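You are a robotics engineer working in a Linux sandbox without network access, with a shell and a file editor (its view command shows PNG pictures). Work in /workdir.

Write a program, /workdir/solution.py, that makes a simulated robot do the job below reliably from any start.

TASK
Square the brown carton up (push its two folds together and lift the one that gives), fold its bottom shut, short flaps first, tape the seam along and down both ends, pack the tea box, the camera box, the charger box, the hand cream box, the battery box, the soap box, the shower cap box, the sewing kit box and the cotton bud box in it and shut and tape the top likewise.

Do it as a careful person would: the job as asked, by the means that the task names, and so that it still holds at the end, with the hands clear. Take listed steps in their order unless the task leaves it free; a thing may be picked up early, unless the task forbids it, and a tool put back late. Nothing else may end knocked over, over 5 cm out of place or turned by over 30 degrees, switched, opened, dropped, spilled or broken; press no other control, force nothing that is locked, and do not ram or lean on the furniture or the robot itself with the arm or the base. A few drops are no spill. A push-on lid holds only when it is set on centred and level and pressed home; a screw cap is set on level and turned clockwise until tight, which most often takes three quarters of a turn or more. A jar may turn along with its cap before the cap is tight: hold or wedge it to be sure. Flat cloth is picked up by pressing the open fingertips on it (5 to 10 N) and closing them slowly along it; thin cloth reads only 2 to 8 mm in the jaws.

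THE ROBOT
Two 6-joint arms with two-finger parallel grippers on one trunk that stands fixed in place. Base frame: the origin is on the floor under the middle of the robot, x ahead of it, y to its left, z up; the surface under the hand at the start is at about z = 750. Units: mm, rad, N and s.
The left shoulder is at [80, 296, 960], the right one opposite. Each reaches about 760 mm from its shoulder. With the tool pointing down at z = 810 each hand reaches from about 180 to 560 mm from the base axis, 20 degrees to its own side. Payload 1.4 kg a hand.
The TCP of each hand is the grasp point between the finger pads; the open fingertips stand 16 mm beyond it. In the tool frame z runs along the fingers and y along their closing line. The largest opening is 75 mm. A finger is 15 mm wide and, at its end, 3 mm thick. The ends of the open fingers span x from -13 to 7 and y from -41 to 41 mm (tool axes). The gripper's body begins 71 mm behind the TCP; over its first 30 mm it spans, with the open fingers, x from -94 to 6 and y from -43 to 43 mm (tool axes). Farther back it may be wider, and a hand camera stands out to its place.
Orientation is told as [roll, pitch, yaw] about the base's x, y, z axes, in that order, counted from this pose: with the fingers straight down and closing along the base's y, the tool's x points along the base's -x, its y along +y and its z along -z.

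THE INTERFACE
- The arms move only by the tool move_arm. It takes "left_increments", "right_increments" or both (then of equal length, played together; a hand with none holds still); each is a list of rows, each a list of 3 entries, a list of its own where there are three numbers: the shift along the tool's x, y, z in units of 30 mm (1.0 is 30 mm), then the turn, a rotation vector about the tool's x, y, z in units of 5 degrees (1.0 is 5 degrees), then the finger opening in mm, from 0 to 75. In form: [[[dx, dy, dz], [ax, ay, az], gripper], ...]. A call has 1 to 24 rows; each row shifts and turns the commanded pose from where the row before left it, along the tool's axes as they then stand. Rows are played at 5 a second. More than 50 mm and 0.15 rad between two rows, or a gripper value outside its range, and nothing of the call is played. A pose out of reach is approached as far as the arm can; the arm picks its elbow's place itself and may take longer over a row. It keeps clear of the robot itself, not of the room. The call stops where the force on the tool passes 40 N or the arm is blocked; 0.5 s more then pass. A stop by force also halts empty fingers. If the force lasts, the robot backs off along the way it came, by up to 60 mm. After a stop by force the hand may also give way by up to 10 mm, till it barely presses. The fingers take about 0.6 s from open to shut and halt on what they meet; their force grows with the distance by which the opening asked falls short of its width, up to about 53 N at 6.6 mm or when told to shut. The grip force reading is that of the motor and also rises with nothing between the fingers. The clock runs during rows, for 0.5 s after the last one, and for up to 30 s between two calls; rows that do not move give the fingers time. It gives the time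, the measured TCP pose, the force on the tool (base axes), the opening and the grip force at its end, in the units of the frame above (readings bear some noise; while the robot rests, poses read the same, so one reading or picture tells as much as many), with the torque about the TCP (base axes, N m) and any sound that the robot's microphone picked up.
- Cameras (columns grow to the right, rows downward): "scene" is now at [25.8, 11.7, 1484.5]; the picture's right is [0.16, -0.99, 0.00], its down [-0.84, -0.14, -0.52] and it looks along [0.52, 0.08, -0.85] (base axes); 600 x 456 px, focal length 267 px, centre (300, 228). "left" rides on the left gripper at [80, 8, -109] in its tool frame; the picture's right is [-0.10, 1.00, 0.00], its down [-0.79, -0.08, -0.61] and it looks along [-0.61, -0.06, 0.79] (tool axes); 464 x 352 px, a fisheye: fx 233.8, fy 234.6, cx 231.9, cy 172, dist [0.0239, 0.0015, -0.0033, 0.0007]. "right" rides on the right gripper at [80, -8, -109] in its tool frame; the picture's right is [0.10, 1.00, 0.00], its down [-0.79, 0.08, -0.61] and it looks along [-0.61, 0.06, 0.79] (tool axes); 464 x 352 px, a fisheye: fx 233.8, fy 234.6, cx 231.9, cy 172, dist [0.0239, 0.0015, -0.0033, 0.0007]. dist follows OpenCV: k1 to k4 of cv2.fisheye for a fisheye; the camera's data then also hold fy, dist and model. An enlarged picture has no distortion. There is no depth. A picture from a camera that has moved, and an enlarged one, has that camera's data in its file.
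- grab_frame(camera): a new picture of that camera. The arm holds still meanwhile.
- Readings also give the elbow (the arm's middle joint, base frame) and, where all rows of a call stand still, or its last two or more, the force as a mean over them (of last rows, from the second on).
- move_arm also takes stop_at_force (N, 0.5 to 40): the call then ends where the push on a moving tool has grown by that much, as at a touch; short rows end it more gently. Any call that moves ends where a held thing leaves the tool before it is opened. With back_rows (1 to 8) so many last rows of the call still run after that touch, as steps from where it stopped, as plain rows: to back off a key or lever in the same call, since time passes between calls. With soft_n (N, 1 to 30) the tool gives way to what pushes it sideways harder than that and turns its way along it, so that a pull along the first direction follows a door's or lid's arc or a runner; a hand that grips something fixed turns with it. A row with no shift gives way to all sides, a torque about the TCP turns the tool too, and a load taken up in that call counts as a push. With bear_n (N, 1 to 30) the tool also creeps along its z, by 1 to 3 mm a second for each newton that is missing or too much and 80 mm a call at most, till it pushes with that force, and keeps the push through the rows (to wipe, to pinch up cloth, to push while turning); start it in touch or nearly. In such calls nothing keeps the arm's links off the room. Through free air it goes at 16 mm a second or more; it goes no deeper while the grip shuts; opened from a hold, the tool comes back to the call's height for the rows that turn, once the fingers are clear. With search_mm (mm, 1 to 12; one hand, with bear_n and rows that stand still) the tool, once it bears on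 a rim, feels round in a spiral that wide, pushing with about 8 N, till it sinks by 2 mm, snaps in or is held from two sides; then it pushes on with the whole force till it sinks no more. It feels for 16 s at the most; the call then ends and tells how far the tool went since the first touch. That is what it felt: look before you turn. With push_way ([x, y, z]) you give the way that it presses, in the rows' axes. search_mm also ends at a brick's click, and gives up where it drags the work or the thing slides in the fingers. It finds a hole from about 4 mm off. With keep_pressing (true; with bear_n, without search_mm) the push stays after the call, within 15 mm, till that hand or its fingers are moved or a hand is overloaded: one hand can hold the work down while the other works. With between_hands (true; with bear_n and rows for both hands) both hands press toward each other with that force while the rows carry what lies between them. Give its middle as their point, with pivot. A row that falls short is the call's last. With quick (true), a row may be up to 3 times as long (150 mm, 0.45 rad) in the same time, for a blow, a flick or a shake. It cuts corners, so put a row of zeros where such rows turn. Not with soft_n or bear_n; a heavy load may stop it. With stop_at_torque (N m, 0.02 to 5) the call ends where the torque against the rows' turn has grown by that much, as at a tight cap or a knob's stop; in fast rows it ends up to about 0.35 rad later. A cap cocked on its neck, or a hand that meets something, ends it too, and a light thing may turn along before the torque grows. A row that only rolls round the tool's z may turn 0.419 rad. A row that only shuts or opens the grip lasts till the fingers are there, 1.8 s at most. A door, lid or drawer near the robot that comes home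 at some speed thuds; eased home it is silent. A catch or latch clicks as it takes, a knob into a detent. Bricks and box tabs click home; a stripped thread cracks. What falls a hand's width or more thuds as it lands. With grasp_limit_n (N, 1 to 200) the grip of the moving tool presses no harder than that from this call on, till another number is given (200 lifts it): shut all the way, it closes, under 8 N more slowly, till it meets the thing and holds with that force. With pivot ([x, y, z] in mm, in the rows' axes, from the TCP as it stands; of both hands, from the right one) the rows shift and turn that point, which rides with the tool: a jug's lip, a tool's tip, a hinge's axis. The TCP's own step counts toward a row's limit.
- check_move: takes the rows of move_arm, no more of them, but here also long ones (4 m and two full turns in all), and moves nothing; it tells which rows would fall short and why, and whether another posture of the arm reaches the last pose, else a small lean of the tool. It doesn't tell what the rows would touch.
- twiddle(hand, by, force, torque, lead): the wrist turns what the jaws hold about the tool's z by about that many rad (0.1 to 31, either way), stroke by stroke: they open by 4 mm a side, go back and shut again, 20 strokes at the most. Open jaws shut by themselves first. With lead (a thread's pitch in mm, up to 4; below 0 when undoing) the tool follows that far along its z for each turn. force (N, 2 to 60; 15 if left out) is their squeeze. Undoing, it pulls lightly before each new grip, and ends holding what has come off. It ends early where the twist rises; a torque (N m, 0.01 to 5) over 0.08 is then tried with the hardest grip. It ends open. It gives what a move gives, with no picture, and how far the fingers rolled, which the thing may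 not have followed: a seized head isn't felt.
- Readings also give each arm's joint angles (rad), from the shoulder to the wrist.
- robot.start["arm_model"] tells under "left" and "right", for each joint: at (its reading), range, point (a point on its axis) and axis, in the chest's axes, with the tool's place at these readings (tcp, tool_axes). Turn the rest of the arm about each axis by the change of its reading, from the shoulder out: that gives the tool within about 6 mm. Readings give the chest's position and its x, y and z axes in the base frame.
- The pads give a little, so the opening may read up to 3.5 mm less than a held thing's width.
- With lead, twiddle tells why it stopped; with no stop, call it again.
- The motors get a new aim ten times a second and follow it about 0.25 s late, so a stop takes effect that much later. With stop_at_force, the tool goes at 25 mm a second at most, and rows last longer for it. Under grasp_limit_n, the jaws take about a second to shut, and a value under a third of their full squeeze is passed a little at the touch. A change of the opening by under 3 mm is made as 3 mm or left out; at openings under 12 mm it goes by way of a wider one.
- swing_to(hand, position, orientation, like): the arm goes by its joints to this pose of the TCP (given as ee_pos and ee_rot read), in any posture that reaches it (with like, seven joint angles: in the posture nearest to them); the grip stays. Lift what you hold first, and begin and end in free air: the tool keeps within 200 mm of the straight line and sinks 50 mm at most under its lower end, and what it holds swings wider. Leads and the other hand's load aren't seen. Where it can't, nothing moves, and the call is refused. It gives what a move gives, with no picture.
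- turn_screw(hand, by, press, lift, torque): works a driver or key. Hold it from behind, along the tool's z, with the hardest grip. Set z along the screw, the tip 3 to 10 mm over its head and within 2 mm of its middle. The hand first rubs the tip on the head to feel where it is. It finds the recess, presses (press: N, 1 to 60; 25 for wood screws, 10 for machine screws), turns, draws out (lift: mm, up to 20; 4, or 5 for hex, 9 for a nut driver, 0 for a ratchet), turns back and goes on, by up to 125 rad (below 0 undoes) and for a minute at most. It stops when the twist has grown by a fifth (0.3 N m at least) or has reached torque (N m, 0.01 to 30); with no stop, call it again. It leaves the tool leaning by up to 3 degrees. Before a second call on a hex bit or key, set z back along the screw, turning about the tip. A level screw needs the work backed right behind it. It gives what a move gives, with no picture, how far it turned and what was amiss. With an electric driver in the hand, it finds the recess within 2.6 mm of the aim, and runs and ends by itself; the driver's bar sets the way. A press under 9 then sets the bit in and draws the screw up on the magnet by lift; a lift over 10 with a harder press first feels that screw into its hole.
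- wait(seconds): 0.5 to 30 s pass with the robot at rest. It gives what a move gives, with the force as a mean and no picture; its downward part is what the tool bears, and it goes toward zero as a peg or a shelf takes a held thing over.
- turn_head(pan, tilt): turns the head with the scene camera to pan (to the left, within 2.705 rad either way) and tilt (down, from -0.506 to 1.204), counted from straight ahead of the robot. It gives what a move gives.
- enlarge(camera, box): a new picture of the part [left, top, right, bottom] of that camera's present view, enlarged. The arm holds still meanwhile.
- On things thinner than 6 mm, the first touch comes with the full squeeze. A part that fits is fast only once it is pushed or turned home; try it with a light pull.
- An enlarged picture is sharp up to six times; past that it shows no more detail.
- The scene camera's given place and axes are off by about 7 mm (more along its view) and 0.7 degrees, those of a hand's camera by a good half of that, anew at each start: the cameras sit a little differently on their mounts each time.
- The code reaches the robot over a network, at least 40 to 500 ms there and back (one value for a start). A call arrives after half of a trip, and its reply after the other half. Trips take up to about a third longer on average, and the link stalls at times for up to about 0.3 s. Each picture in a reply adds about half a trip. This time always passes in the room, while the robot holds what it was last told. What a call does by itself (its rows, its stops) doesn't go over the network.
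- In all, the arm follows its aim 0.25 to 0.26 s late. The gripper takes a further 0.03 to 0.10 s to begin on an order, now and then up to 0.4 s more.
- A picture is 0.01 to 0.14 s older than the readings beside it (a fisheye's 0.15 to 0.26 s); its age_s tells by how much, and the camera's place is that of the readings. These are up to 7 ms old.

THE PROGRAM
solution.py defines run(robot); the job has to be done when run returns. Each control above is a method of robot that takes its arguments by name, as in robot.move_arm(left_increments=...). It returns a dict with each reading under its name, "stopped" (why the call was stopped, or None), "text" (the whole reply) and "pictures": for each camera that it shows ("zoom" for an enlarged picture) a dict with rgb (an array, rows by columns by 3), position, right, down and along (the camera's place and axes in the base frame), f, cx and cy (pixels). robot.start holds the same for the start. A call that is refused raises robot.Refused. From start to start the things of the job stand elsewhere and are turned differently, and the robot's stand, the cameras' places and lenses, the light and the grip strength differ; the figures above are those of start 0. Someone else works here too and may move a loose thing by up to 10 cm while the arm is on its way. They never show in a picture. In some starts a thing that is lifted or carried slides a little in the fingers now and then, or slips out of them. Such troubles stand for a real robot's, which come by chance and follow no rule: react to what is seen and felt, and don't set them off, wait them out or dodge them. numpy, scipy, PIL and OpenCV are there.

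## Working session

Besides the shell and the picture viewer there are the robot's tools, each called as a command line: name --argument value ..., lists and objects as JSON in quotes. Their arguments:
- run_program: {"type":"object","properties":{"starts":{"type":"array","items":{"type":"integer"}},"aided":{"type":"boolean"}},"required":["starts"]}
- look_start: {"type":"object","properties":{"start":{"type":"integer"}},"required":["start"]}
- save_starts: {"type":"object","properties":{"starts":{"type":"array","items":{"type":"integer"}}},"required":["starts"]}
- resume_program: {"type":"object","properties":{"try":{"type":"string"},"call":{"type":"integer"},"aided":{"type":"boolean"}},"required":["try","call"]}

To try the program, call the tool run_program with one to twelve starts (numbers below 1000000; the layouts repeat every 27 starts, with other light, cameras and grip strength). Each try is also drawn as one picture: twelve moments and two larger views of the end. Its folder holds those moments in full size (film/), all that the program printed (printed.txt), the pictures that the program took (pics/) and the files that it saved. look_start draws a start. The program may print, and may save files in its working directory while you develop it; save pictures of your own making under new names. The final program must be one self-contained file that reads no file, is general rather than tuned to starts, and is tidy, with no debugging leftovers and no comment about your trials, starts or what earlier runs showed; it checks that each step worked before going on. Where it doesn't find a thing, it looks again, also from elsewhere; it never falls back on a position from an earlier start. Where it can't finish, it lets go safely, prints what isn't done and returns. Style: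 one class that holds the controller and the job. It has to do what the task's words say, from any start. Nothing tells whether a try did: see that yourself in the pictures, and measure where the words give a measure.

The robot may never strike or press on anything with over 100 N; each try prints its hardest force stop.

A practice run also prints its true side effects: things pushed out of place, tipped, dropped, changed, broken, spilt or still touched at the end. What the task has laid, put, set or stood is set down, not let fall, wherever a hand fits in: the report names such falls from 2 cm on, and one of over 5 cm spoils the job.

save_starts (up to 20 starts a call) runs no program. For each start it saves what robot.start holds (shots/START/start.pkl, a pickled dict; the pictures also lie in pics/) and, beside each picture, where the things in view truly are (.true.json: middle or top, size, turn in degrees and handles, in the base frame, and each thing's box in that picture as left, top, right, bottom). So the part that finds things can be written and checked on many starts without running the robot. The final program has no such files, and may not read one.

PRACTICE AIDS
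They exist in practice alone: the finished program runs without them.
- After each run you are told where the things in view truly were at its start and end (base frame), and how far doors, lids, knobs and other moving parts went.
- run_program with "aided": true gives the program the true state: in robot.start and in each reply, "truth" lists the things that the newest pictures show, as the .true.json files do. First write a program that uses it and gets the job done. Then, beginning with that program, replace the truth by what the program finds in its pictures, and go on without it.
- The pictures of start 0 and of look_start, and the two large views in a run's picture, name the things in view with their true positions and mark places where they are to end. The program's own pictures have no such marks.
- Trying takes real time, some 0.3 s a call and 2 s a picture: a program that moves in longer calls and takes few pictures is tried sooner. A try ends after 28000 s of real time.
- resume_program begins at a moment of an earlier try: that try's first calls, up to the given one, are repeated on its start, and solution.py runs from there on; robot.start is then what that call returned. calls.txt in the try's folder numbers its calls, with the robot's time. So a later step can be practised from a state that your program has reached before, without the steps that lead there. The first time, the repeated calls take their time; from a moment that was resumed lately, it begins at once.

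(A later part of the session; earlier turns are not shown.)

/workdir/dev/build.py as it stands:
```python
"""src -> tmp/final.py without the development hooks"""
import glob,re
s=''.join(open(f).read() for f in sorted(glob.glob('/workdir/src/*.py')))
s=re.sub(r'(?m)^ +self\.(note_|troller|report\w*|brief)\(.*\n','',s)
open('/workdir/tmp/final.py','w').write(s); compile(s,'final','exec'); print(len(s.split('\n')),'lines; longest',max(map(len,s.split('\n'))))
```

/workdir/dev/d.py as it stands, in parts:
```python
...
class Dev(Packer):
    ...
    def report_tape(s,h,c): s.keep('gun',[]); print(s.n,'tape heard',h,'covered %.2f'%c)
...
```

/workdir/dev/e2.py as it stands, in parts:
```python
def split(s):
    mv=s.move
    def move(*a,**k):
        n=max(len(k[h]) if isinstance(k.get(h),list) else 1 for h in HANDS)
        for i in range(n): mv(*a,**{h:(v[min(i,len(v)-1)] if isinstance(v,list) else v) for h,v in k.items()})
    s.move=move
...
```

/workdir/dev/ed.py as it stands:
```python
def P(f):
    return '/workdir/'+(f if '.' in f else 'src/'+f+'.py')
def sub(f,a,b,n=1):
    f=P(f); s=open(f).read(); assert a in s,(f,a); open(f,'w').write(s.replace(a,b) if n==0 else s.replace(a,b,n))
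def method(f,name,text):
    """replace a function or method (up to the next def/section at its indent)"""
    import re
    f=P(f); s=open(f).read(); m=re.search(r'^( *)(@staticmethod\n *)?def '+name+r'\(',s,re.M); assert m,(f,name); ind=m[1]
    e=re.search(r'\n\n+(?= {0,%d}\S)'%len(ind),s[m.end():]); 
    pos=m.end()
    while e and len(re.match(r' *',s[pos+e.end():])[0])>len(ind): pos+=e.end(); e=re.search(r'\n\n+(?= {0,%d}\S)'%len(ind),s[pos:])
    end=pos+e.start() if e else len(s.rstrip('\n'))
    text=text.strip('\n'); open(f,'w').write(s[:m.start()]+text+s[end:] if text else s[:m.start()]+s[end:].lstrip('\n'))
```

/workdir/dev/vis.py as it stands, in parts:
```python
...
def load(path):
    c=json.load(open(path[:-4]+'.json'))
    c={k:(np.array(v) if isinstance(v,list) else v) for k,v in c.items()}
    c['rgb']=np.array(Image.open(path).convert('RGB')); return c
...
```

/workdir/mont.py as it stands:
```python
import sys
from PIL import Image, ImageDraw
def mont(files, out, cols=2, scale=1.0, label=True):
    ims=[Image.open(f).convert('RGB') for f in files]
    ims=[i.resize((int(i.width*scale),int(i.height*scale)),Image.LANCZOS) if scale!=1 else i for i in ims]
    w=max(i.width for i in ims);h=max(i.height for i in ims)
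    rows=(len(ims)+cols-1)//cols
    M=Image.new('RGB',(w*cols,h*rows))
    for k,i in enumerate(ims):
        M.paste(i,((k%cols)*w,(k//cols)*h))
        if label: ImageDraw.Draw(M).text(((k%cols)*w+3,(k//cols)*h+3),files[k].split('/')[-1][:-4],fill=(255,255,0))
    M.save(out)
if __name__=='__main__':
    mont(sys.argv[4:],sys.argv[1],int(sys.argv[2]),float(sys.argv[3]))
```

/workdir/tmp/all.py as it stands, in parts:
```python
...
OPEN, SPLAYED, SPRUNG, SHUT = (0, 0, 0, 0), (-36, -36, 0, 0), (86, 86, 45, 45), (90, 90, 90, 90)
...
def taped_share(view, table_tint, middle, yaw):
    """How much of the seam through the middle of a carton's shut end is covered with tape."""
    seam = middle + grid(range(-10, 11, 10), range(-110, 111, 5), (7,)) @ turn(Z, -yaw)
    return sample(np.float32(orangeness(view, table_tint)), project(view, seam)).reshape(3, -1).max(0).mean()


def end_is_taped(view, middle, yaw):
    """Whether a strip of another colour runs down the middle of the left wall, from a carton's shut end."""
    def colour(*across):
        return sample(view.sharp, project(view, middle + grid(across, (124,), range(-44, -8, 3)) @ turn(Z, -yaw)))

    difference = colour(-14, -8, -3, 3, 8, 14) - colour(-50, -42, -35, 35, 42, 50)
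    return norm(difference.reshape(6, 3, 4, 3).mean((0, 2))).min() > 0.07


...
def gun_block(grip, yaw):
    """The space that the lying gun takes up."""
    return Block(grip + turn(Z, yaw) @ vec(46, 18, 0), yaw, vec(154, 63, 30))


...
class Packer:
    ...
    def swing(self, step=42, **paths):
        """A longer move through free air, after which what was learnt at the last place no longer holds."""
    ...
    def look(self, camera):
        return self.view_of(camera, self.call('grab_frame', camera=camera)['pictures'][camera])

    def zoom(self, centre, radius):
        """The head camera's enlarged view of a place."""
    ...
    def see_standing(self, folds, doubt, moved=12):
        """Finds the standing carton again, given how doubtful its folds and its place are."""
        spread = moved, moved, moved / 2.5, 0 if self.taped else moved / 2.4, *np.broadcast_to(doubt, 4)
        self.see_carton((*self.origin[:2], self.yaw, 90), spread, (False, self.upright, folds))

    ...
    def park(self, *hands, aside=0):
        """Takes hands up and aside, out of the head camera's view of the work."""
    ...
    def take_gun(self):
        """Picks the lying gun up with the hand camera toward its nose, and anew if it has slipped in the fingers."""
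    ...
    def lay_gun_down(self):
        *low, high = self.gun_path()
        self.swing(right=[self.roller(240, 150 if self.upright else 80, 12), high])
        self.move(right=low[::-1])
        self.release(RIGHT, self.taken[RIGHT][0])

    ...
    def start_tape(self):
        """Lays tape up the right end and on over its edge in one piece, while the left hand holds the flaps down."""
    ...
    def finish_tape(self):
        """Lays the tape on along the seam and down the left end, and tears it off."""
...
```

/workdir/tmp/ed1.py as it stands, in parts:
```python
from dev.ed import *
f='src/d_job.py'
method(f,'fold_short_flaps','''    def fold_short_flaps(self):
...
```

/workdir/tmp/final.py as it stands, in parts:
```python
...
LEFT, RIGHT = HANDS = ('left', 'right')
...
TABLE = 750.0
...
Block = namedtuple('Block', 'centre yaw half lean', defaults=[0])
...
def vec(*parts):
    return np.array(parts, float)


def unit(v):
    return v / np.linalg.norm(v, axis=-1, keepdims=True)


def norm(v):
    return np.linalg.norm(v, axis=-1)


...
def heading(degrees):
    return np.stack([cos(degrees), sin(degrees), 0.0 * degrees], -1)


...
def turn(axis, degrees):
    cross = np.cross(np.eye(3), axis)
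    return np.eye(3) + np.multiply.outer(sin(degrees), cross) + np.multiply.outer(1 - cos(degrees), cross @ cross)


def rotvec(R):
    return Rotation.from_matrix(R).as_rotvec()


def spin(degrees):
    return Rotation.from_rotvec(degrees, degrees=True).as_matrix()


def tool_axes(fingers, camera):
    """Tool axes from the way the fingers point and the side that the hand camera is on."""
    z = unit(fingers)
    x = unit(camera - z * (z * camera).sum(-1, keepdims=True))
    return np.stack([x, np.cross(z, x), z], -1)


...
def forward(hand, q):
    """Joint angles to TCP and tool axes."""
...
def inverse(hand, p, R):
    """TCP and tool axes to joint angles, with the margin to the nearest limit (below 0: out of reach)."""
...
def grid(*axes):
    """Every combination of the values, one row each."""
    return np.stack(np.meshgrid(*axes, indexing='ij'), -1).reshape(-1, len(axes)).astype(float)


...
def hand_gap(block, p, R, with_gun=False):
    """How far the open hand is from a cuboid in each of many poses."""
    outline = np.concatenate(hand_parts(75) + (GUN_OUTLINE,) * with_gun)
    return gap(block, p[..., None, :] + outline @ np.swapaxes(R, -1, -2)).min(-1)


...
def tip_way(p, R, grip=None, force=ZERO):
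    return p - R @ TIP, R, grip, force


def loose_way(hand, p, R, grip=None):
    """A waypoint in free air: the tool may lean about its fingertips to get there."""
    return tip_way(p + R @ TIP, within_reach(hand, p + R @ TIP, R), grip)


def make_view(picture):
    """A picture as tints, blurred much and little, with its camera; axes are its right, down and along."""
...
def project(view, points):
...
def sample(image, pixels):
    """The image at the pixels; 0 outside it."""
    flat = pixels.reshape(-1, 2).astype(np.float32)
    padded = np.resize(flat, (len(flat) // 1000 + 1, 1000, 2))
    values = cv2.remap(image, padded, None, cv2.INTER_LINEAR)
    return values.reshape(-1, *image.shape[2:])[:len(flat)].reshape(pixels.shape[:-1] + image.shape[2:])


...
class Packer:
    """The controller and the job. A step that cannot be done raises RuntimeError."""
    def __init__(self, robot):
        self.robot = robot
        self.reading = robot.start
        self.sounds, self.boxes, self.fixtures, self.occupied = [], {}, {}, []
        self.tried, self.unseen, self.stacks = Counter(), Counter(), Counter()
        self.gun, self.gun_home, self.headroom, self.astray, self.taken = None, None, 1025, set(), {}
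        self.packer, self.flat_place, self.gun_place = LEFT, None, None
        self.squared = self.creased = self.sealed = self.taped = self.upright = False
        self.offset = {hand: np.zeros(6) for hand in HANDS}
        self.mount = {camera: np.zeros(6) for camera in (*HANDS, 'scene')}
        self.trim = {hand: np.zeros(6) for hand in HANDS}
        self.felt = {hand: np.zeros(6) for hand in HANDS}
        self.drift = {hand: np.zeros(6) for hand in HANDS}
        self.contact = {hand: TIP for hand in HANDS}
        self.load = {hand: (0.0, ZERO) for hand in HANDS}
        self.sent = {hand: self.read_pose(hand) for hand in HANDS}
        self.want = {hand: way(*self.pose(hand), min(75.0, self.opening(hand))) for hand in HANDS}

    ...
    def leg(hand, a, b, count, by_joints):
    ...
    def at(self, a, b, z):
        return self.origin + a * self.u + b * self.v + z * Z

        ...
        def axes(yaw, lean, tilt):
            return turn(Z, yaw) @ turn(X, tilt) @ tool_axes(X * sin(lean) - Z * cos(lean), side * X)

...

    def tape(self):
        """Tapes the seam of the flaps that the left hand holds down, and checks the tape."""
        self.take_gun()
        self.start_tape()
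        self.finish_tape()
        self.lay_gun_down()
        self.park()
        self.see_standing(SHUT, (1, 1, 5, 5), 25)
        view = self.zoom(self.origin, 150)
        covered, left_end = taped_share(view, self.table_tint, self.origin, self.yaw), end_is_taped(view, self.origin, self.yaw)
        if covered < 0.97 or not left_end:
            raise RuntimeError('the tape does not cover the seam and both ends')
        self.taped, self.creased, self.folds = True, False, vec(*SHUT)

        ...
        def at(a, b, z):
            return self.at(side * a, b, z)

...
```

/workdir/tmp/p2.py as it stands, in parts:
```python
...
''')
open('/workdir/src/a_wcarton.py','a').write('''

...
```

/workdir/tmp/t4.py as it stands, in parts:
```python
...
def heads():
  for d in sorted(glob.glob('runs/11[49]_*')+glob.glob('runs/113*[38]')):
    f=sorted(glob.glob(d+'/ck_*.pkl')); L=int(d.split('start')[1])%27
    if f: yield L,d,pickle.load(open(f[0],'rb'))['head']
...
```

View /workdir/tmp/b.png

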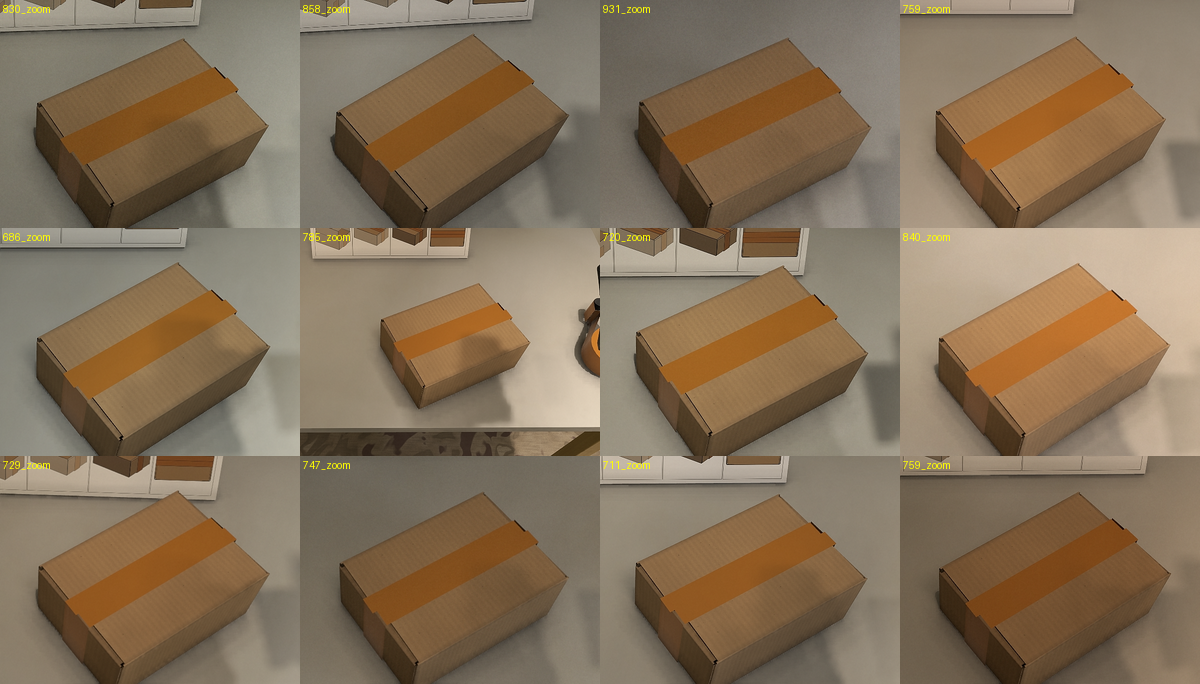

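View /workdir/tmp/a.png

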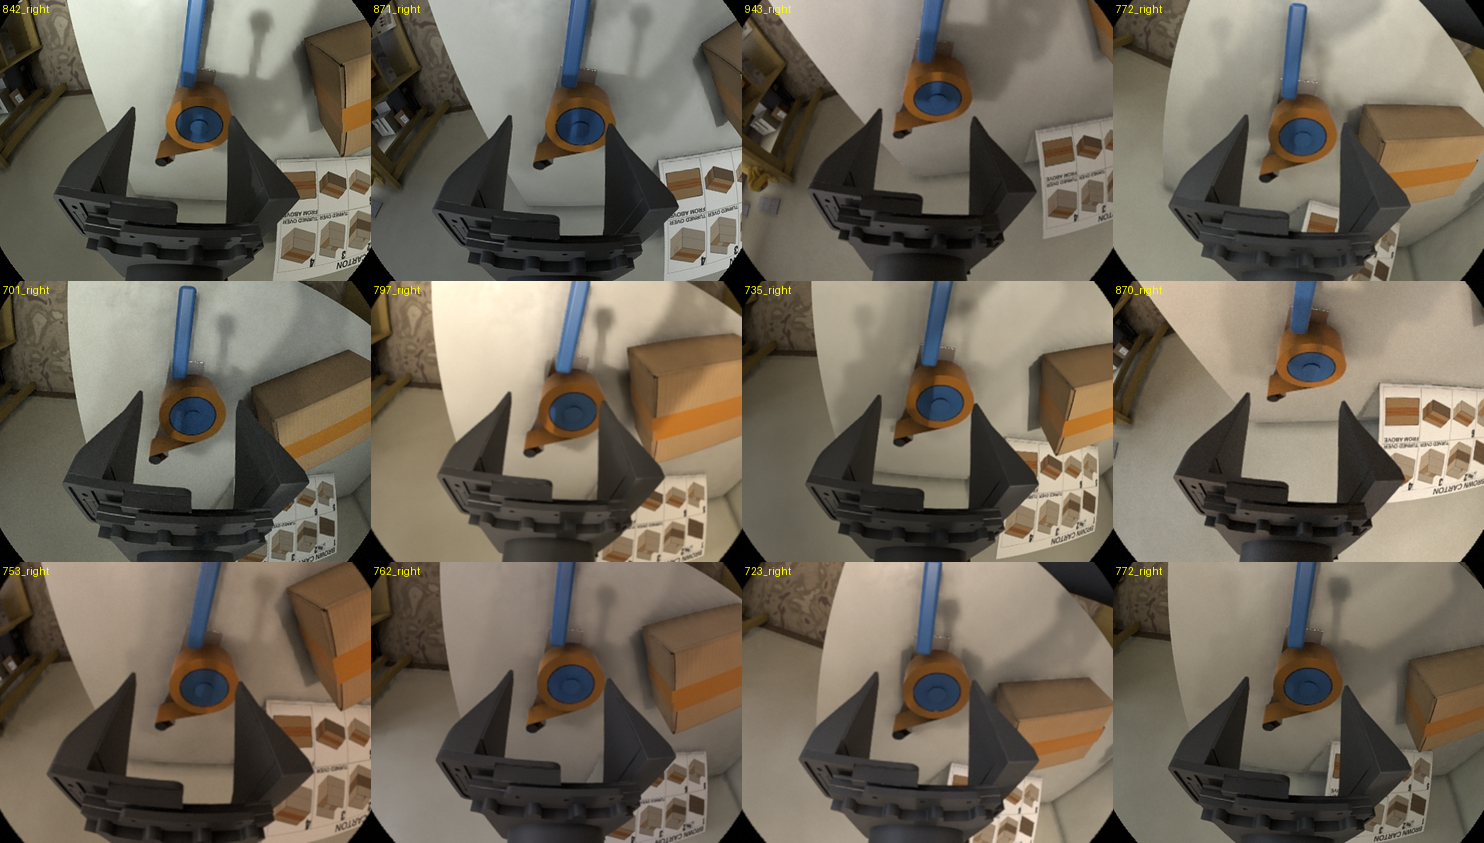

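```bash
cd /workdir && f=""; for d in runs/185_*; do f="$f $(ls $d/pics/*_right.png | sort -t/ -k4 -n | tail -2 | head -1)"; done; python3 mont.py tmp/a.png 4 0.7 $f; cat ends2.sh; grep -n -i -A14 "def run" dev/e1.py | head -60
```

```text
#!/bin/sh
cd /workdir; python3 - $1 <<'EOT'
import glob,sys,cv2,numpy as np
ims=[]
for d in sorted(glob.glob(f'runs/{sys.argv[1]}_*')):
    for h in 'left','right':
        i=cv2.imread(max(glob.glob(f'{d}/pics/*_{h}.png'),key=lambda f:int(f.split('/')[-1].split('_')[0])))[0:200,110:350]
        i=(255*(i/255.)**.7).astype(np.uint8); cv2.putText(i,d[-4:]+h[0],(2,12),0,.45,(0,255,255)); ims.append(i)
ims+=[ims[0]*0]*(-len(ims)%6); cv2.imwrite('tmp/a.png',np.vstack([np.hstack(ims[i:i+6]) for i in range(0,len(ims),6)]))
EOT
17:def run(robot):
18-    s=Dev(robot,'auto' if robot.start['t']>0 else None); st=getattr(s,'stage',None); k=[0]
19-    def attempt(step):
20-        k[0]+=1
21-        if k[0]<DONE.get(st,0): return True
22-        if k[0]==DONE.get(st,0):
23-            todo=[lambda:[getattr(s,n)() for n in REST.get(st.rstrip('2').replace('moved','stand'),'').split()]]
24-            return Packer.attempt(s,lambda:(todo.pop() if todo else step)())
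25-        return Packer.attempt(s,step)
26-    Dev.attempt=lambda _,step:attempt(step)
27-    s.work()
28-    if s.taped and s.stacks and 'DRY' not in globals(): ends(s)
29-QUIET=('short','long','taped','short2','long2','taped2'); TRACE=(); STOP=None
```

View /workdir/tmp/a.png

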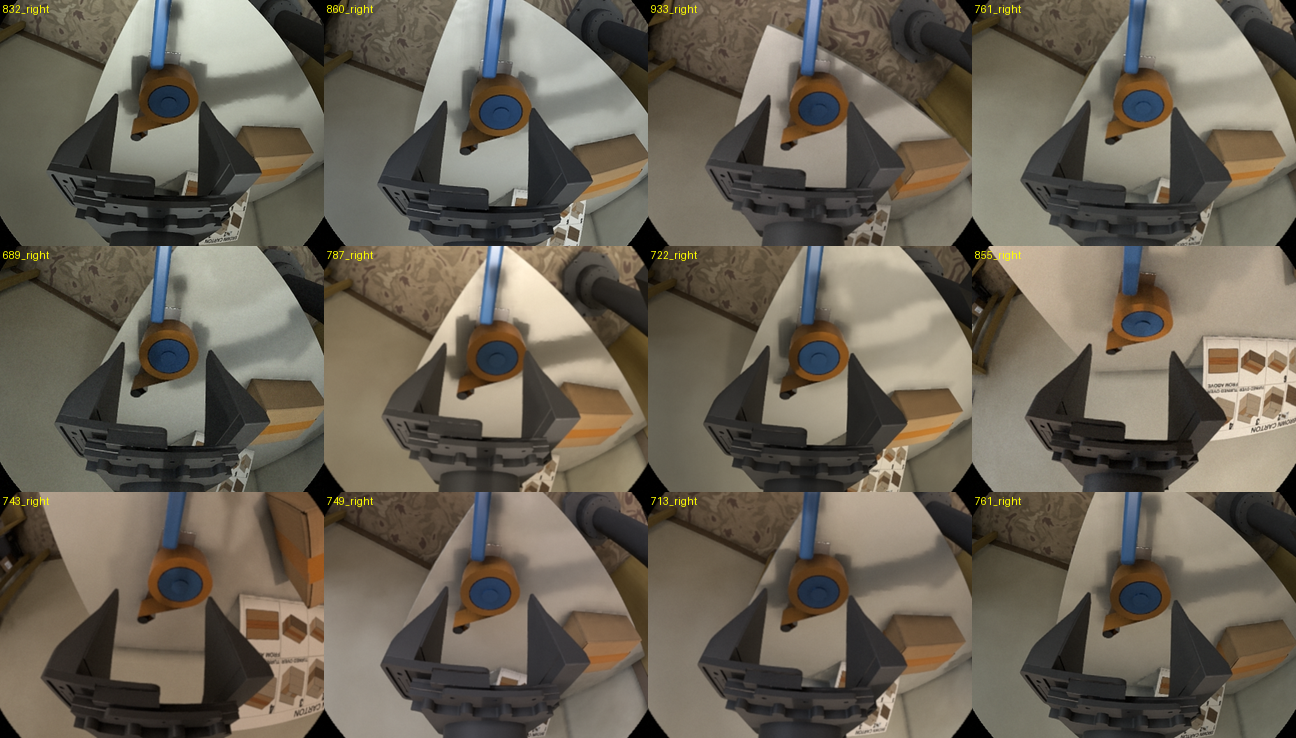

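```bash
cd /workdir && grep -h -A12 "^def ends" dev/*.py | head -30; ./ends2.sh 182; ls runs/182_start1110/pics | sort -n | tail -4; cat $(ls runs/182_start1110/pics/*_right.json | sort -t/ -k4 -n | tail -1) | tr -d ' \n' | cut -c1-600; echo; grep carton runs/182_start1110/log.txt | tail -2; ls runs/182_start1110
```

```text
def ends(s):
    for h in HANDS:
        p=s.at(-250*SIDE[h],-20,70); R=tool_axes(s.u*SIDE[h]*.2-Z,-s.u*SIDE[h])
        s.swing(**{h:loose_way(h,p,R,75)}); s.pic(h); s.park(h)
def _wrap(name,tag):
    f=getattr(Packer,name)
    def g(s,*a):
        if name=='open_carton': Dev.moved=1
        t=tag(s) if callable(tag) else tag+'2'*(s.upright and name not in('pack','splay')); s.quiet=t in QUIET; s.tr=(t in TRACE)+2*(t+'!' in TRACE)
        r=f(s,*a); s.tr=0; s.ck(t)
        if t==STOP: raise SystemError('stop')
        return r
    setattr(Dev,name,g)
--
def ends(s):
    for h in HANDS:
        p=s.at(-250*SIDE[h],-20,70); R=tool_axes(s.u*SIDE[h]*.2-Z,-s.u*SIDE[h])
        s.swing(**{h:loose_way(h,p,R,75)}); s.pic(h); s.park(h)
STEPS=[('stock',Dev.take_stock),('gun',Dev.set_gun_aside),('cleared',Dev.clear_work_area),('lying',lying),('stand',lambda s:s.erect(*BOTTOM_PLACE)),('creased',Dev.crease_short_flaps),
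 ('short',Dev.fold_short_flaps),('long',Dev.fold_long_flaps),('taped',tape),('over',Dev.turn_over),('upright',lambda s:s.erect(*PACKING_PLACE)),('splayed',Dev.splay),('packed',Dev.pack),
 ('moved',lambda s:s.erect(*TOP_PLACE)),('creased2',Dev.crease_short_flaps),('short2',Dev.fold_short_flaps),('long2',Dev.fold_long_flaps),('taped2',tape),('home',home)]
def run(robot): stages(robot,STEPS,None,quiet=('short','long','taped','short2'))
--
def ends(s):
    for h in HANDS:
        p=s.at(-250*SIDE[h],-20,70); R=tool_axes(s.u*SIDE[h]*.2-Z,-s.u*SIDE[h])
        s.swing(**{h:loose_way(h,p,R,75)}); s.pic(h); s.park(h)
STEPS=[('stock',Dev.take_stock),('gun',Dev.set_gun_aside),('cleared',Dev.clear_work_area),('lying',lying),('stand',lambda s:s.erect(*BOTTOM_PLACE)),('creased',Dev.crease_short_flaps),
 ('short',Dev.fold_short_flaps),('long',Dev.fold_long_flaps),('taped',tape),('over',Dev.turn_over),('upright',lambda s:s.erect(*PACKING_PLACE)),('splayed',Dev.splay),('packed',Dev.pack),
 ('moved',lambda s:s.erect(*TOP_PLACE)),('creased2',Dev.crease_short_flaps),('short2',Dev.fold_short_flaps),('long2',Dev.fold_long_flaps),('taped2',tape),('home',home)]
ls: cannot access 'runs/182_start1110/pics': No such file or directory
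ls: cannot access 'runs/182_start1110/pics/*_right.json': No such file or directory
grep: runs/182_start1110/log.txt: No such file or directory
ls: cannot access 'runs/182_start1110': No such file or directory
```

View /workdir/tmp/a.png

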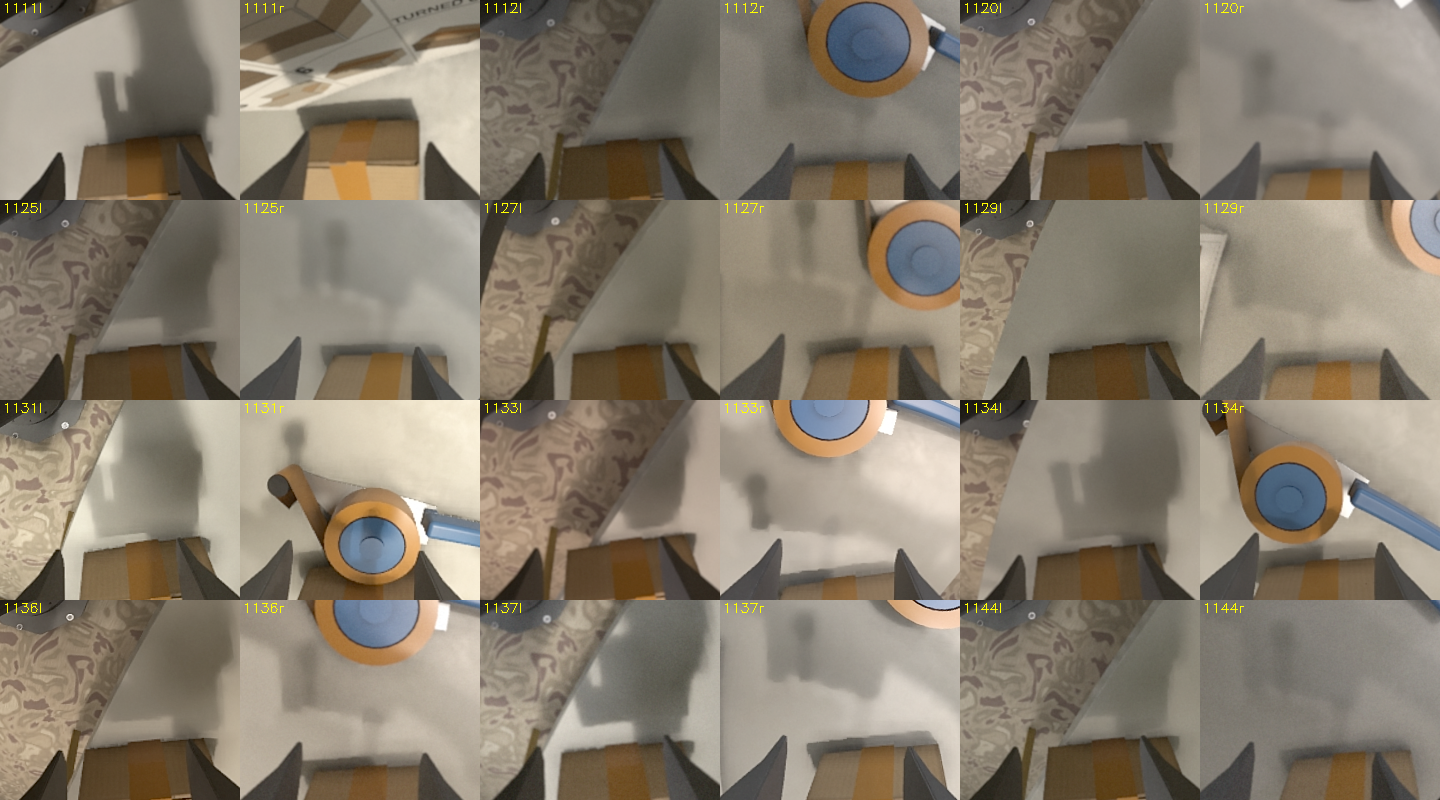

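```bash
cd /workdir && grep -n -A6 "def pic\|def ck\|def __init__" dev/d.py | cut -c1-220 | head -50; ls runs/182_start1111 | head -50 | tr '\n' ' '; cat $(ls runs/182_start1111/pics/*_right.json | sort -t/ -k4 -n | tail -1) | tr -d ' \n' | cut -c1-500; echo; tail -5 runs/182_start1111/calls.txt | cut -c1-200; ls -d runs/*/ck_taped2* runs/*/*taped2* 2>/dev/null | wc -l
```

```text
4:    def __init__(s,robot,resume=None,old=None):
5-        s.T={}; s.n=0; s.cam=None
6-        Packer.__init__(s,robot)
7-        s.note(robot.start)
8-        if resume=='auto':
9-            import pickle
10-            key=(round(robot.start['t'],1),tuple(robot.start['left_ee_pos']),tuple(robot.start['right_ee_pos'])); resume=None
--
29:    def ck(s,tag=''):
30-        s.key=(*s.reading['left_ee_pos'],*s.reading['right_ee_pos']); s.stage=tag
31-        pickle.dump({k:v for k,v in s.__dict__.items() if k not in('robot','reading','last')},open(f'ck_{s.n}_{round(s.reading["t"],1)}.pkl','wb')); print('--ck',s.n,tag,'t',s.reading['t'])
32-    def view_of(s,c,pic):
33-        v=Packer.view_of(s,c,pic); s.last=(c,pic,v.position,v.axes,np.packbits(v.clear>0)); return v
34-    def keep(s,kind,*a): pickle.dump((s.last,getattr(s,'table_tint',None),a),open(f'v_{s.n:04d}_{kind}.pkl','wb'))
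35-    def report(s,g,box,seen,score):
--
64:    def pic(s,c='scene'): return s.call('grab_frame',camera=c)['pictures'][c]
65-    def zo(s,P,w=130):
66-        from vis import proj
67-        if s.cam is None: s.pic()
68-        u=np.clip(proj(s.cam,P),[w,w*.76],[600-w,456-w*.76]); s.T={k:v for k,v in s.T.items() if 'carton' not in k}
69-        s.call('enlarge',camera='scene',box=[int(b) for b in(u[0]-w,u[1]-w*.76,u[0]+w,u[1]+w*.76)]); s.ang()
70-    def ang(s):
calls.txt ck_230_398.7.pkl ck_268_475.4.pkl ck_278_501.2.pkl ck_294_533.7.pkl ck_305_556.4.pkl ck_331_608.7.pkl ck_33_45.2.pkl ck_377_704.6.pkl ck_404_765.2.pkl ck_409_776.1.pkl ck_52_73.5.pkl ck_610_1130.9.pkl ck_623_1161.2.pkl ck_641_1196.7.pkl ck_652_1220.2.pkl ck_678_1273.7.pkl ck_718_1350.7.pkl ck_769_1450.9.pkl film film.png log.txt pics printed.txt solution.py src_all.py src_d.py src_e1.py v_0012_carton.pkl v_0013_carton.pkl v_0033_carton.pkl v_0035_gun.pkl v_0037_gun.pkl v_0039_gun.pkl v_0041_gun.pkl v_0051_gun.pkl v_0057_box.pkl v_0074_box.pkl v_0091_box.pkl v_0107_box.pkl v_0124_box.pkl v_0143_box.pkl v_0162_box.pkl v_0180_box.pkl v_0201_box.pkl v_0212_carton.pkl v_0217_box.pkl v_0233_carton.pkl v_0239_carton.pkl v_0245_carton.pkl {"position":[530.6,-471.7,1058.4],"right":[-0.9097,-0.3676,-0.1932],"down":[-0.3954,0.6242,0.6739],"along":[-0.1271,0.6894,-0.7131],"f":233.8,"cx":231.9,"cy":172.0,"fy":234.6,"dist":[0.0239,0.0015,-0.0033,0.0007],"model":"fisheye","age_s":0.177}

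789 1480.8 s grab_frame
790 1483.4 s move_arm
791 1487.2 s move_arm
792 1487.3 s grab_frame
793 1490.9 s move_arm
0
```

```bash
cd /workdir && cat > tmp/re.py <<'E'
import sys,types,glob,pickle,json
sys.modules['exp']=m=types.ModuleType('exp'); exec(open('tmp/final.py').read(),m.__dict__)
from exp import *
from PIL import Image
num=lambda f:int(re.findall(r'\d+',f.split('/')[-1])[0])
C=np.c_[unit(vec(.10,1,0)),unit(vec(-.79,.08,-.61)),unit(vec(-.61,.06,.79))]; U,_,V=np.linalg.svd(C); C=U@V
def score(view,middle,yaw,off=0):
    def colour(*across): return sample(view.sharp, project(view, middle + (grid(across, (124,), range(-44, -8, 3))+off*X) @ turn(Z, -yaw)))
    d=colour(-14,-8,-3,3,8,14)-colour(-50,-42,-35,35,42,50)
    return norm(d.reshape(6,3,4,3).mean((0,2))).min()
out=[];ims=[]
for d in sorted(glob.glob('runs/1[3-8]?_start*')):
    cks=sorted(glob.glob(d+'/ck_*.pkl'),key=num); ps=sorted(glob.glob(d+'/pics/*_right.png'),key=num); pl=sorted(glob.glob(d+'/pics/*_left.png'),key=num)
    if not cks or not ps or not pl or not 0<num(ps[-1])-num(pl[-1])<8: continue
    try: S=pickle.load(open(cks[-1],'rb'))
    except Exception as e: continue
    if S['stage']!='taped2': continue
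    pic=json.load(open(ps[-1][:-3]+'json')); pic['rgb']=np.array(Image.open(ps[-1]).convert('RGB'))
    v=make_view(pic); U,_,V=np.linalg.svd(v.axes@C.T); rR=U@V; rp=v.position-rR@vec(80,-8,-109)
    p,R=forward(RIGHT,inverse(RIGHT,rp,rR)[0]+S['offset'][RIGHT]); mo=S['mount'][RIGHT]
    v=v._replace(position=p+R@(rR.T@(v.position-rp)+mo[:3]),axes=R@spin(mo[3:])@rR.T@v.axes)
    sc=score(v,S['origin'],S['yaw']+180); g=hand_gap(S['fixtures']['leaflet'],p,R)
    im=pic['rgb'][...,::-1].copy(); px=project(v,S['origin']+grid((-50,-35,-14,14,35,50),(124,),(-44,-11))@turn(Z,-S['yaw']-180)); c=px.mean(0).astype(int)
    for q in px: cv2.circle(im,tuple(q.round().astype(int).tolist()),0,(0,255,0))
    im=cv2.resize(im[c[1]-40:c[1]+35,c[0]-70:c[0]+70],None,fx=1.6,fy=1.6); cv2.putText(im,d[5:8]+' '+d[-4:]+' %.2f'%sc,(2,12),0,.4,(0,255,255))
    out.append((sc,d,g,im))
out.sort(key=lambda o:o[0]); print(len(out),np.round([o[0] for o in out],2)); print(sorted(round(o[2]) for o in out)[:15])
ims=[o[3] for o in out[:18]]; cv2.imwrite('tmp/a.png',np.vstack([np.hstack(ims[i:i+6]) for i in range(0,18,6)]))
E
python3 tmp/re.py
```

```text
Traceback (most recent call last):
  File "/workdir/tmp/re.py", line 1, in <module>
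    import sys,types,glob,pickle,json
  File "/workdir/tmp/re.py", line 1, in <module>
    import sys,types,glob,pickle,json
AttributeError: module 're' has no attribute 'match' (consider renaming '/workdir/tmp/re.py' since it has the same name as the standard library module named 're' and prevents importing that standard library module)
```

View /workdir/tmp/a.png

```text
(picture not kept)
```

```bash
cd /workdir && mv tmp/re.py tmp/rightend.py && rm -f tmp/__pycache__/re.* && python3 tmp/rightend.py
```

```text
63 [0.14 0.14 0.14 0.15 0.25 0.26 0.27 0.29 0.29 0.3  0.3  0.32 0.32 0.33
 0.33 0.33 0.35 0.36 0.36 0.36 0.36 0.36 0.37 0.37 0.37 0.38 0.38 0.38
 0.38 0.39 0.39 0.4  0.4  0.4  0.42 0.42 0.42 0.43 0.44 0.44 0.46 0.46
 0.47 0.48 0.48 0.49 0.49 0.51 0.51 0.51 0.51 0.52 0.52 0.52 0.52 0.53
 0.53 0.53 0.54 0.54 0.54 0.54 0.58]
[12, 14, 16, 18, 29, 57, 83, 97, 101, 104, 106, 107, 111, 114, 119]
```

View /workdir/tmp/a.png

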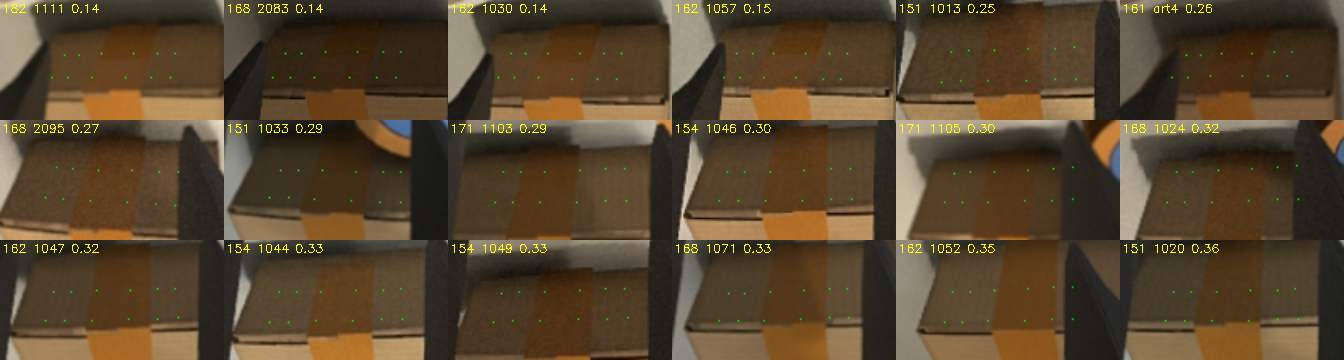

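```bash
cd /workdir && python3 - <<'E'
import sys; sys.path.insert(0,'dev')
from ed import *
s=open('src/d_job.py').read()
i=s.index('    def tape('); j=s.index('\n    def ',i+10)
print(s[i:j])
E
cat > tmp/rightgap.py <<'E'
import sys,types,glob,pickle,json
sys.modules['exp']=m=types.ModuleType('exp'); exec(open('tmp/final.py').read(),m.__dict__)
from exp import *
out=[]
for f in sorted(glob.glob('runs/1[5-8]?_start*/ck_*.pkl')):
    try: S=pickle.load(open(f,'rb'))
    except Exception: continue
    if S['stage'] not in('taped','taped2'): continue
    s=Packer.__new__(Packer); s.__dict__.update(S)
    o=unit(s.u-0.4*s.v); R0=tool_axes(-0.2*o-Z,o); w=loose_way(RIGHT,s.at(124,0,70)+115*o,R0,75)
    a=tip_way(vec(315,-340,s.headroom),tool_axes(heading(-10)*0.3-Z,-X))
    p,R=forward(RIGHT,s.leg(RIGHT,a,w,20,True))
    box=Block(np.r_[s.origin[:2],TABLE],s.yaw,vec(90,125,s.origin[2]+8-TABLE))
    out.append((hand_gap(s.fixtures['leaflet'],p,R).min(),hand_gap(box,p,R).min(),np.degrees(norm(rotvec(R0.T@w[1]))),S['stage']=='taped2'))
out=np.array(out); print(len(out))
for k in 0,1:
    o=out[out[:,3]==k]; print(np.sort(o[:,0])[:8].round(),np.sort(o[:,1])[:4].round(),np.sort(o[:,2])[-8:].round())
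E
python3 tmp/rightgap.py
```

```text
    def tape(self):
        """Tapes the seam of the flaps that the left hand holds down, and checks the tape."""
        self.take_gun()
        self.start_tape()
        self.finish_tape()
        self.lay_gun_down()
        self.park()
        self.see_standing(SHUT, (1, 1, 5, 5), 25)
        view = self.zoom(self.origin, 150)
        covered, left_end = taped_share(view, self.table_tint, self.origin, self.yaw), end_is_taped(view, self.origin, self.yaw)
        self.report_tape(left_end, covered)
        if covered < 0.97 or not left_end:
            raise RuntimeError('the tape does not cover the seam and both ends')
        self.taped, self.creased, self.folds = True, False, vec(*SHUT)

131
[ 82.  85.  89.  90.  97. 128. 144. 156.] [81. 82. 82. 82.] [12. 12. 12. 12. 12. 12. 13. 13.]
[-29. -28. -28. -26. -25.  76. 104. 115.] [86. 89. 89. 89.] [6. 6. 6. 6. 6. 6. 6. 8.]
```

```bash
cd /workdir && for a in "0.4 0.4" "0.6 0.4" "0.6 0.6" "0.4 0.6"; do set -- $a; echo $a; sed "s/s.u-0.4\*s.v/s.u-$1*s.v/; s/tool_axes(-0.2\*o-Z,o)/tool_axes($2*s.v-0.2*s.u-Z,o)/" tmp/rightgap.py > tmp/rightgap2.py; python3 tmp/rightgap2.py | tail -2; done
```

```text
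0.4 0.4
[ 52.  55.  59.  62.  66. 138. 144. 157.] [80. 80. 80. 80.] [0. 0. 0. 0. 0. 0. 0. 6.]
[-36. -35. -35. -33. -32.  81. 116. 127.] [86. 86. 86. 87.] [0. 0. 0. 0. 0. 6. 6. 6.]
0.6 0.4
[ 65.  69.  74.  77.  81. 153. 155. 176.] [71. 75. 75. 75.] [0. 0. 0. 0. 0. 0. 0. 6.]
[-18. -17. -17. -15. -14.  98. 128. 140.] [78. 78. 79. 79.] [0. 0. 0. 0. 0. 0. 0. 0.]
0.6 0.6
[ 61.  66.  70.  73.  78. 155. 164. 176.] [69. 69. 69. 70.] [0. 0. 0. 0. 0. 0. 0. 0.]
[-20. -18. -18. -16. -16.  99. 134. 151.] [74. 74. 74. 74.] [0. 0. 0. 0. 0. 0. 0. 0.]
0.4 0.6
[ 50.  53.  57.  60.  64. 137. 151. 158.] [72. 73. 73. 73.] [0. 0. 0. 0. 6. 6. 6. 6.]
[-36. -34. -34. -33. -31.  81. 117. 133.] [80. 80. 81. 81.] [6. 6. 6. 6. 6. 6. 6. 6.]
```

```bash
cd /workdir && python3 - <<'E'
import sys; sys.path.insert(0,'dev')
from ed import *
method('d_job','tape','''    def view_right_end(self):
        """The right hand camera's view of the end of the carton that is turned away from the head."""
        for aside in range(10, 61, 10):
            out = heading(self.yaw - 90 - aside)
            vantage = loose_way(RIGHT, self.at(124, 0, 55) + 120 * out, tool_axes(-0.2 * out - Z, out), 75)
            if hand_gap(self.fixtures['leaflet'], *vantage[:2]) > 30:
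                break
        self.swing(right=vantage)
        view = self.look(RIGHT)
        self.park(RIGHT)
        return view

    def tape(self):
        """Tapes the seam of the flaps that the left hand holds down, and checks the tape."""
        self.take_gun()
        self.start_tape()
        self.finish_tape()
        self.lay_gun_down()
        self.park()
        self.see_standing(SHUT, (1, 1, 5, 5), 25)
        view = self.zoom(self.origin, 150)
        covered, left_end = taped_share(view, self.table_tint, self.origin, self.yaw), end_is_taped(view, self.origin, self.yaw)
        self.report_tape(left_end, covered)
        if covered < 0.97 or not left_end or not end_is_taped(self.view_right_end(), self.origin, self.yaw + 180):
            raise RuntimeError('the tape does not cover the seam and both ends')
        self.taped, self.creased, self.folds = True, False, vec(*SHUT)
''')
sub('a_wcarton','"""Whether a strip of another colour runs down the middle of the left wall, from a carton\'s shut end."""','"""Whether a strip of another colour runs from a carton\'s shut end down the middle of the wall to the left of yaw."""')
E
cat src/*.py > tmp/all.py; python3 dev/build.py
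cat > tmp/rightgap.py <<'E'
import sys,types,glob,pickle,json
sys.modules['exp']=m=types.ModuleType('exp'); exec(open('tmp/final.py').read(),m.__dict__)
from exp import *
out=[]
for f in sorted(glob.glob('runs/1[5-8]?_start*/ck_*.pkl')):
    try: S=pickle.load(open(f,'rb'))
    except Exception: continue
    if S['stage'] not in('taped','taped2'): continue
    s=Packer.__new__(Packer); s.__dict__.update(S); W=[]
    s.swing=lambda right:W.append(right); s.look=lambda h:0
    s.view_right_end(); w,a=W
    p,R=forward(RIGHT,s.leg(RIGHT,a,w,20,True))
    box=Block(np.r_[s.origin[:2],TABLE],s.yaw,vec(90,125,s.origin[2]+8-TABLE))
    out.append((hand_gap(s.fixtures['leaflet'],p,R).min(),hand_gap(box,p,R).min(),100*unit(w[0]+w[1]@vec(80,-8,-109)-s.at(124,0,-25))@s.u,S['stage']=='taped2',hand_gap(gun_block(*s.gun_place),p,R).min()))
    if out[-1][0]<50: print(f)
out=np.array(out); print(len(out))
for k in 0,1:
    o=out[out[:,3]==k]; print(np.sort(o[:,0])[:8].round(),np.sort(o[:,1])[:4].round(),np.sort(o[:,2])[:8].round(),o[:,4].min())
E
python3 tmp/rightgap.py; grep -n -B3 -A3 "def view_right_end\|def on_front_flap" tmp/final.py
```

```text
2315 lines; longest 147
1721-        self.park(LEFT)
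1722-        self.move(right=self.roller(-170, 75, 40, skew=skew))
1723-
1724:    def view_right_end(self):
1725-        """The right hand camera's view of the end of the carton that is turned away from the head."""
1726-        for aside in range(10, 61, 10):
1727-            out = heading(self.yaw - 90 - aside)
--
1747-            raise RuntimeError('the tape does not cover the seam and both ends')
1748-        self.taped, self.creased, self.folds = True, False, vec(*SHUT)
1749-
1750:    def on_front_flap(self, fold, grip=None, back=0):
1751-        """The right hand's pinch from above on the middle of the front flap."""
1752-        Q = turn(self.u, -fold)
1753-        R = Q @ tool_axes(-self.u * sin(15) - Z * cos(15), self.u)Traceback (most recent call last):
  File "/workdir/tmp/rightgap.py", line 14, in <module>
    out.append((hand_gap(s.fixtures['leaflet'],p,R).min(),hand_gap(box,p,R).min(),100*unit(w[0]+w[1]@vec(80,-8,-109)-s.at(124,0,-25))@s.u,S['stage']=='taped2',hand_gap(gun_block(*s.gun_place),p,R).min()))
                                                                                                                                                                                   ^^^^^^^^^^^
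AttributeError: 'Packer' object has no attribute 'gun_place'. Did you mean: 'gun_path'?
```

```bash
cd /workdir && sed -i "s/if S\['stage'\] not in('taped','taped2'): continue/if S['stage'] not in('taped','taped2') or 'gun_place' not in S: continue/" tmp/rightgap.py && python3 tmp/rightgap.py
```

```text
runs/160_start4/ck_369_700.1.pkl
runs/161_start4/ck_745_1414.5.pkl
runs/162_start1030/ck_376_712.0.pkl
runs/162_start1030/ck_760_1414.0.pkl
runs/162_start1057/ck_776_1450.5.pkl
runs/168_start2083/ck_388_790.1.pkl
runs/168_start2083/ck_768_1543.2.pkl
runs/182_start1111/ck_769_1450.9.pkl
84
[ 36.  39.  44.  55.  61. 219. 227. 233.] [73. 80. 80. 80.] [69. 70. 70. 70. 70. 70. 70. 72.] 160.34313597956594
[ 30.  31.  31.  32.  35. 125. 156. 162.] [55. 55. 55. 55.] [53. 53. 53. 53. 53. 73. 73. 73.] 74.48806824352096
```

```bash
cd /workdir && cp tmp/final.py solution.py && cp tmp/final.py tmp/final_186.py && mkdir -p tmp/src_186 && cp src/*.py tmp/src_186/
```

```text
(no output)
```

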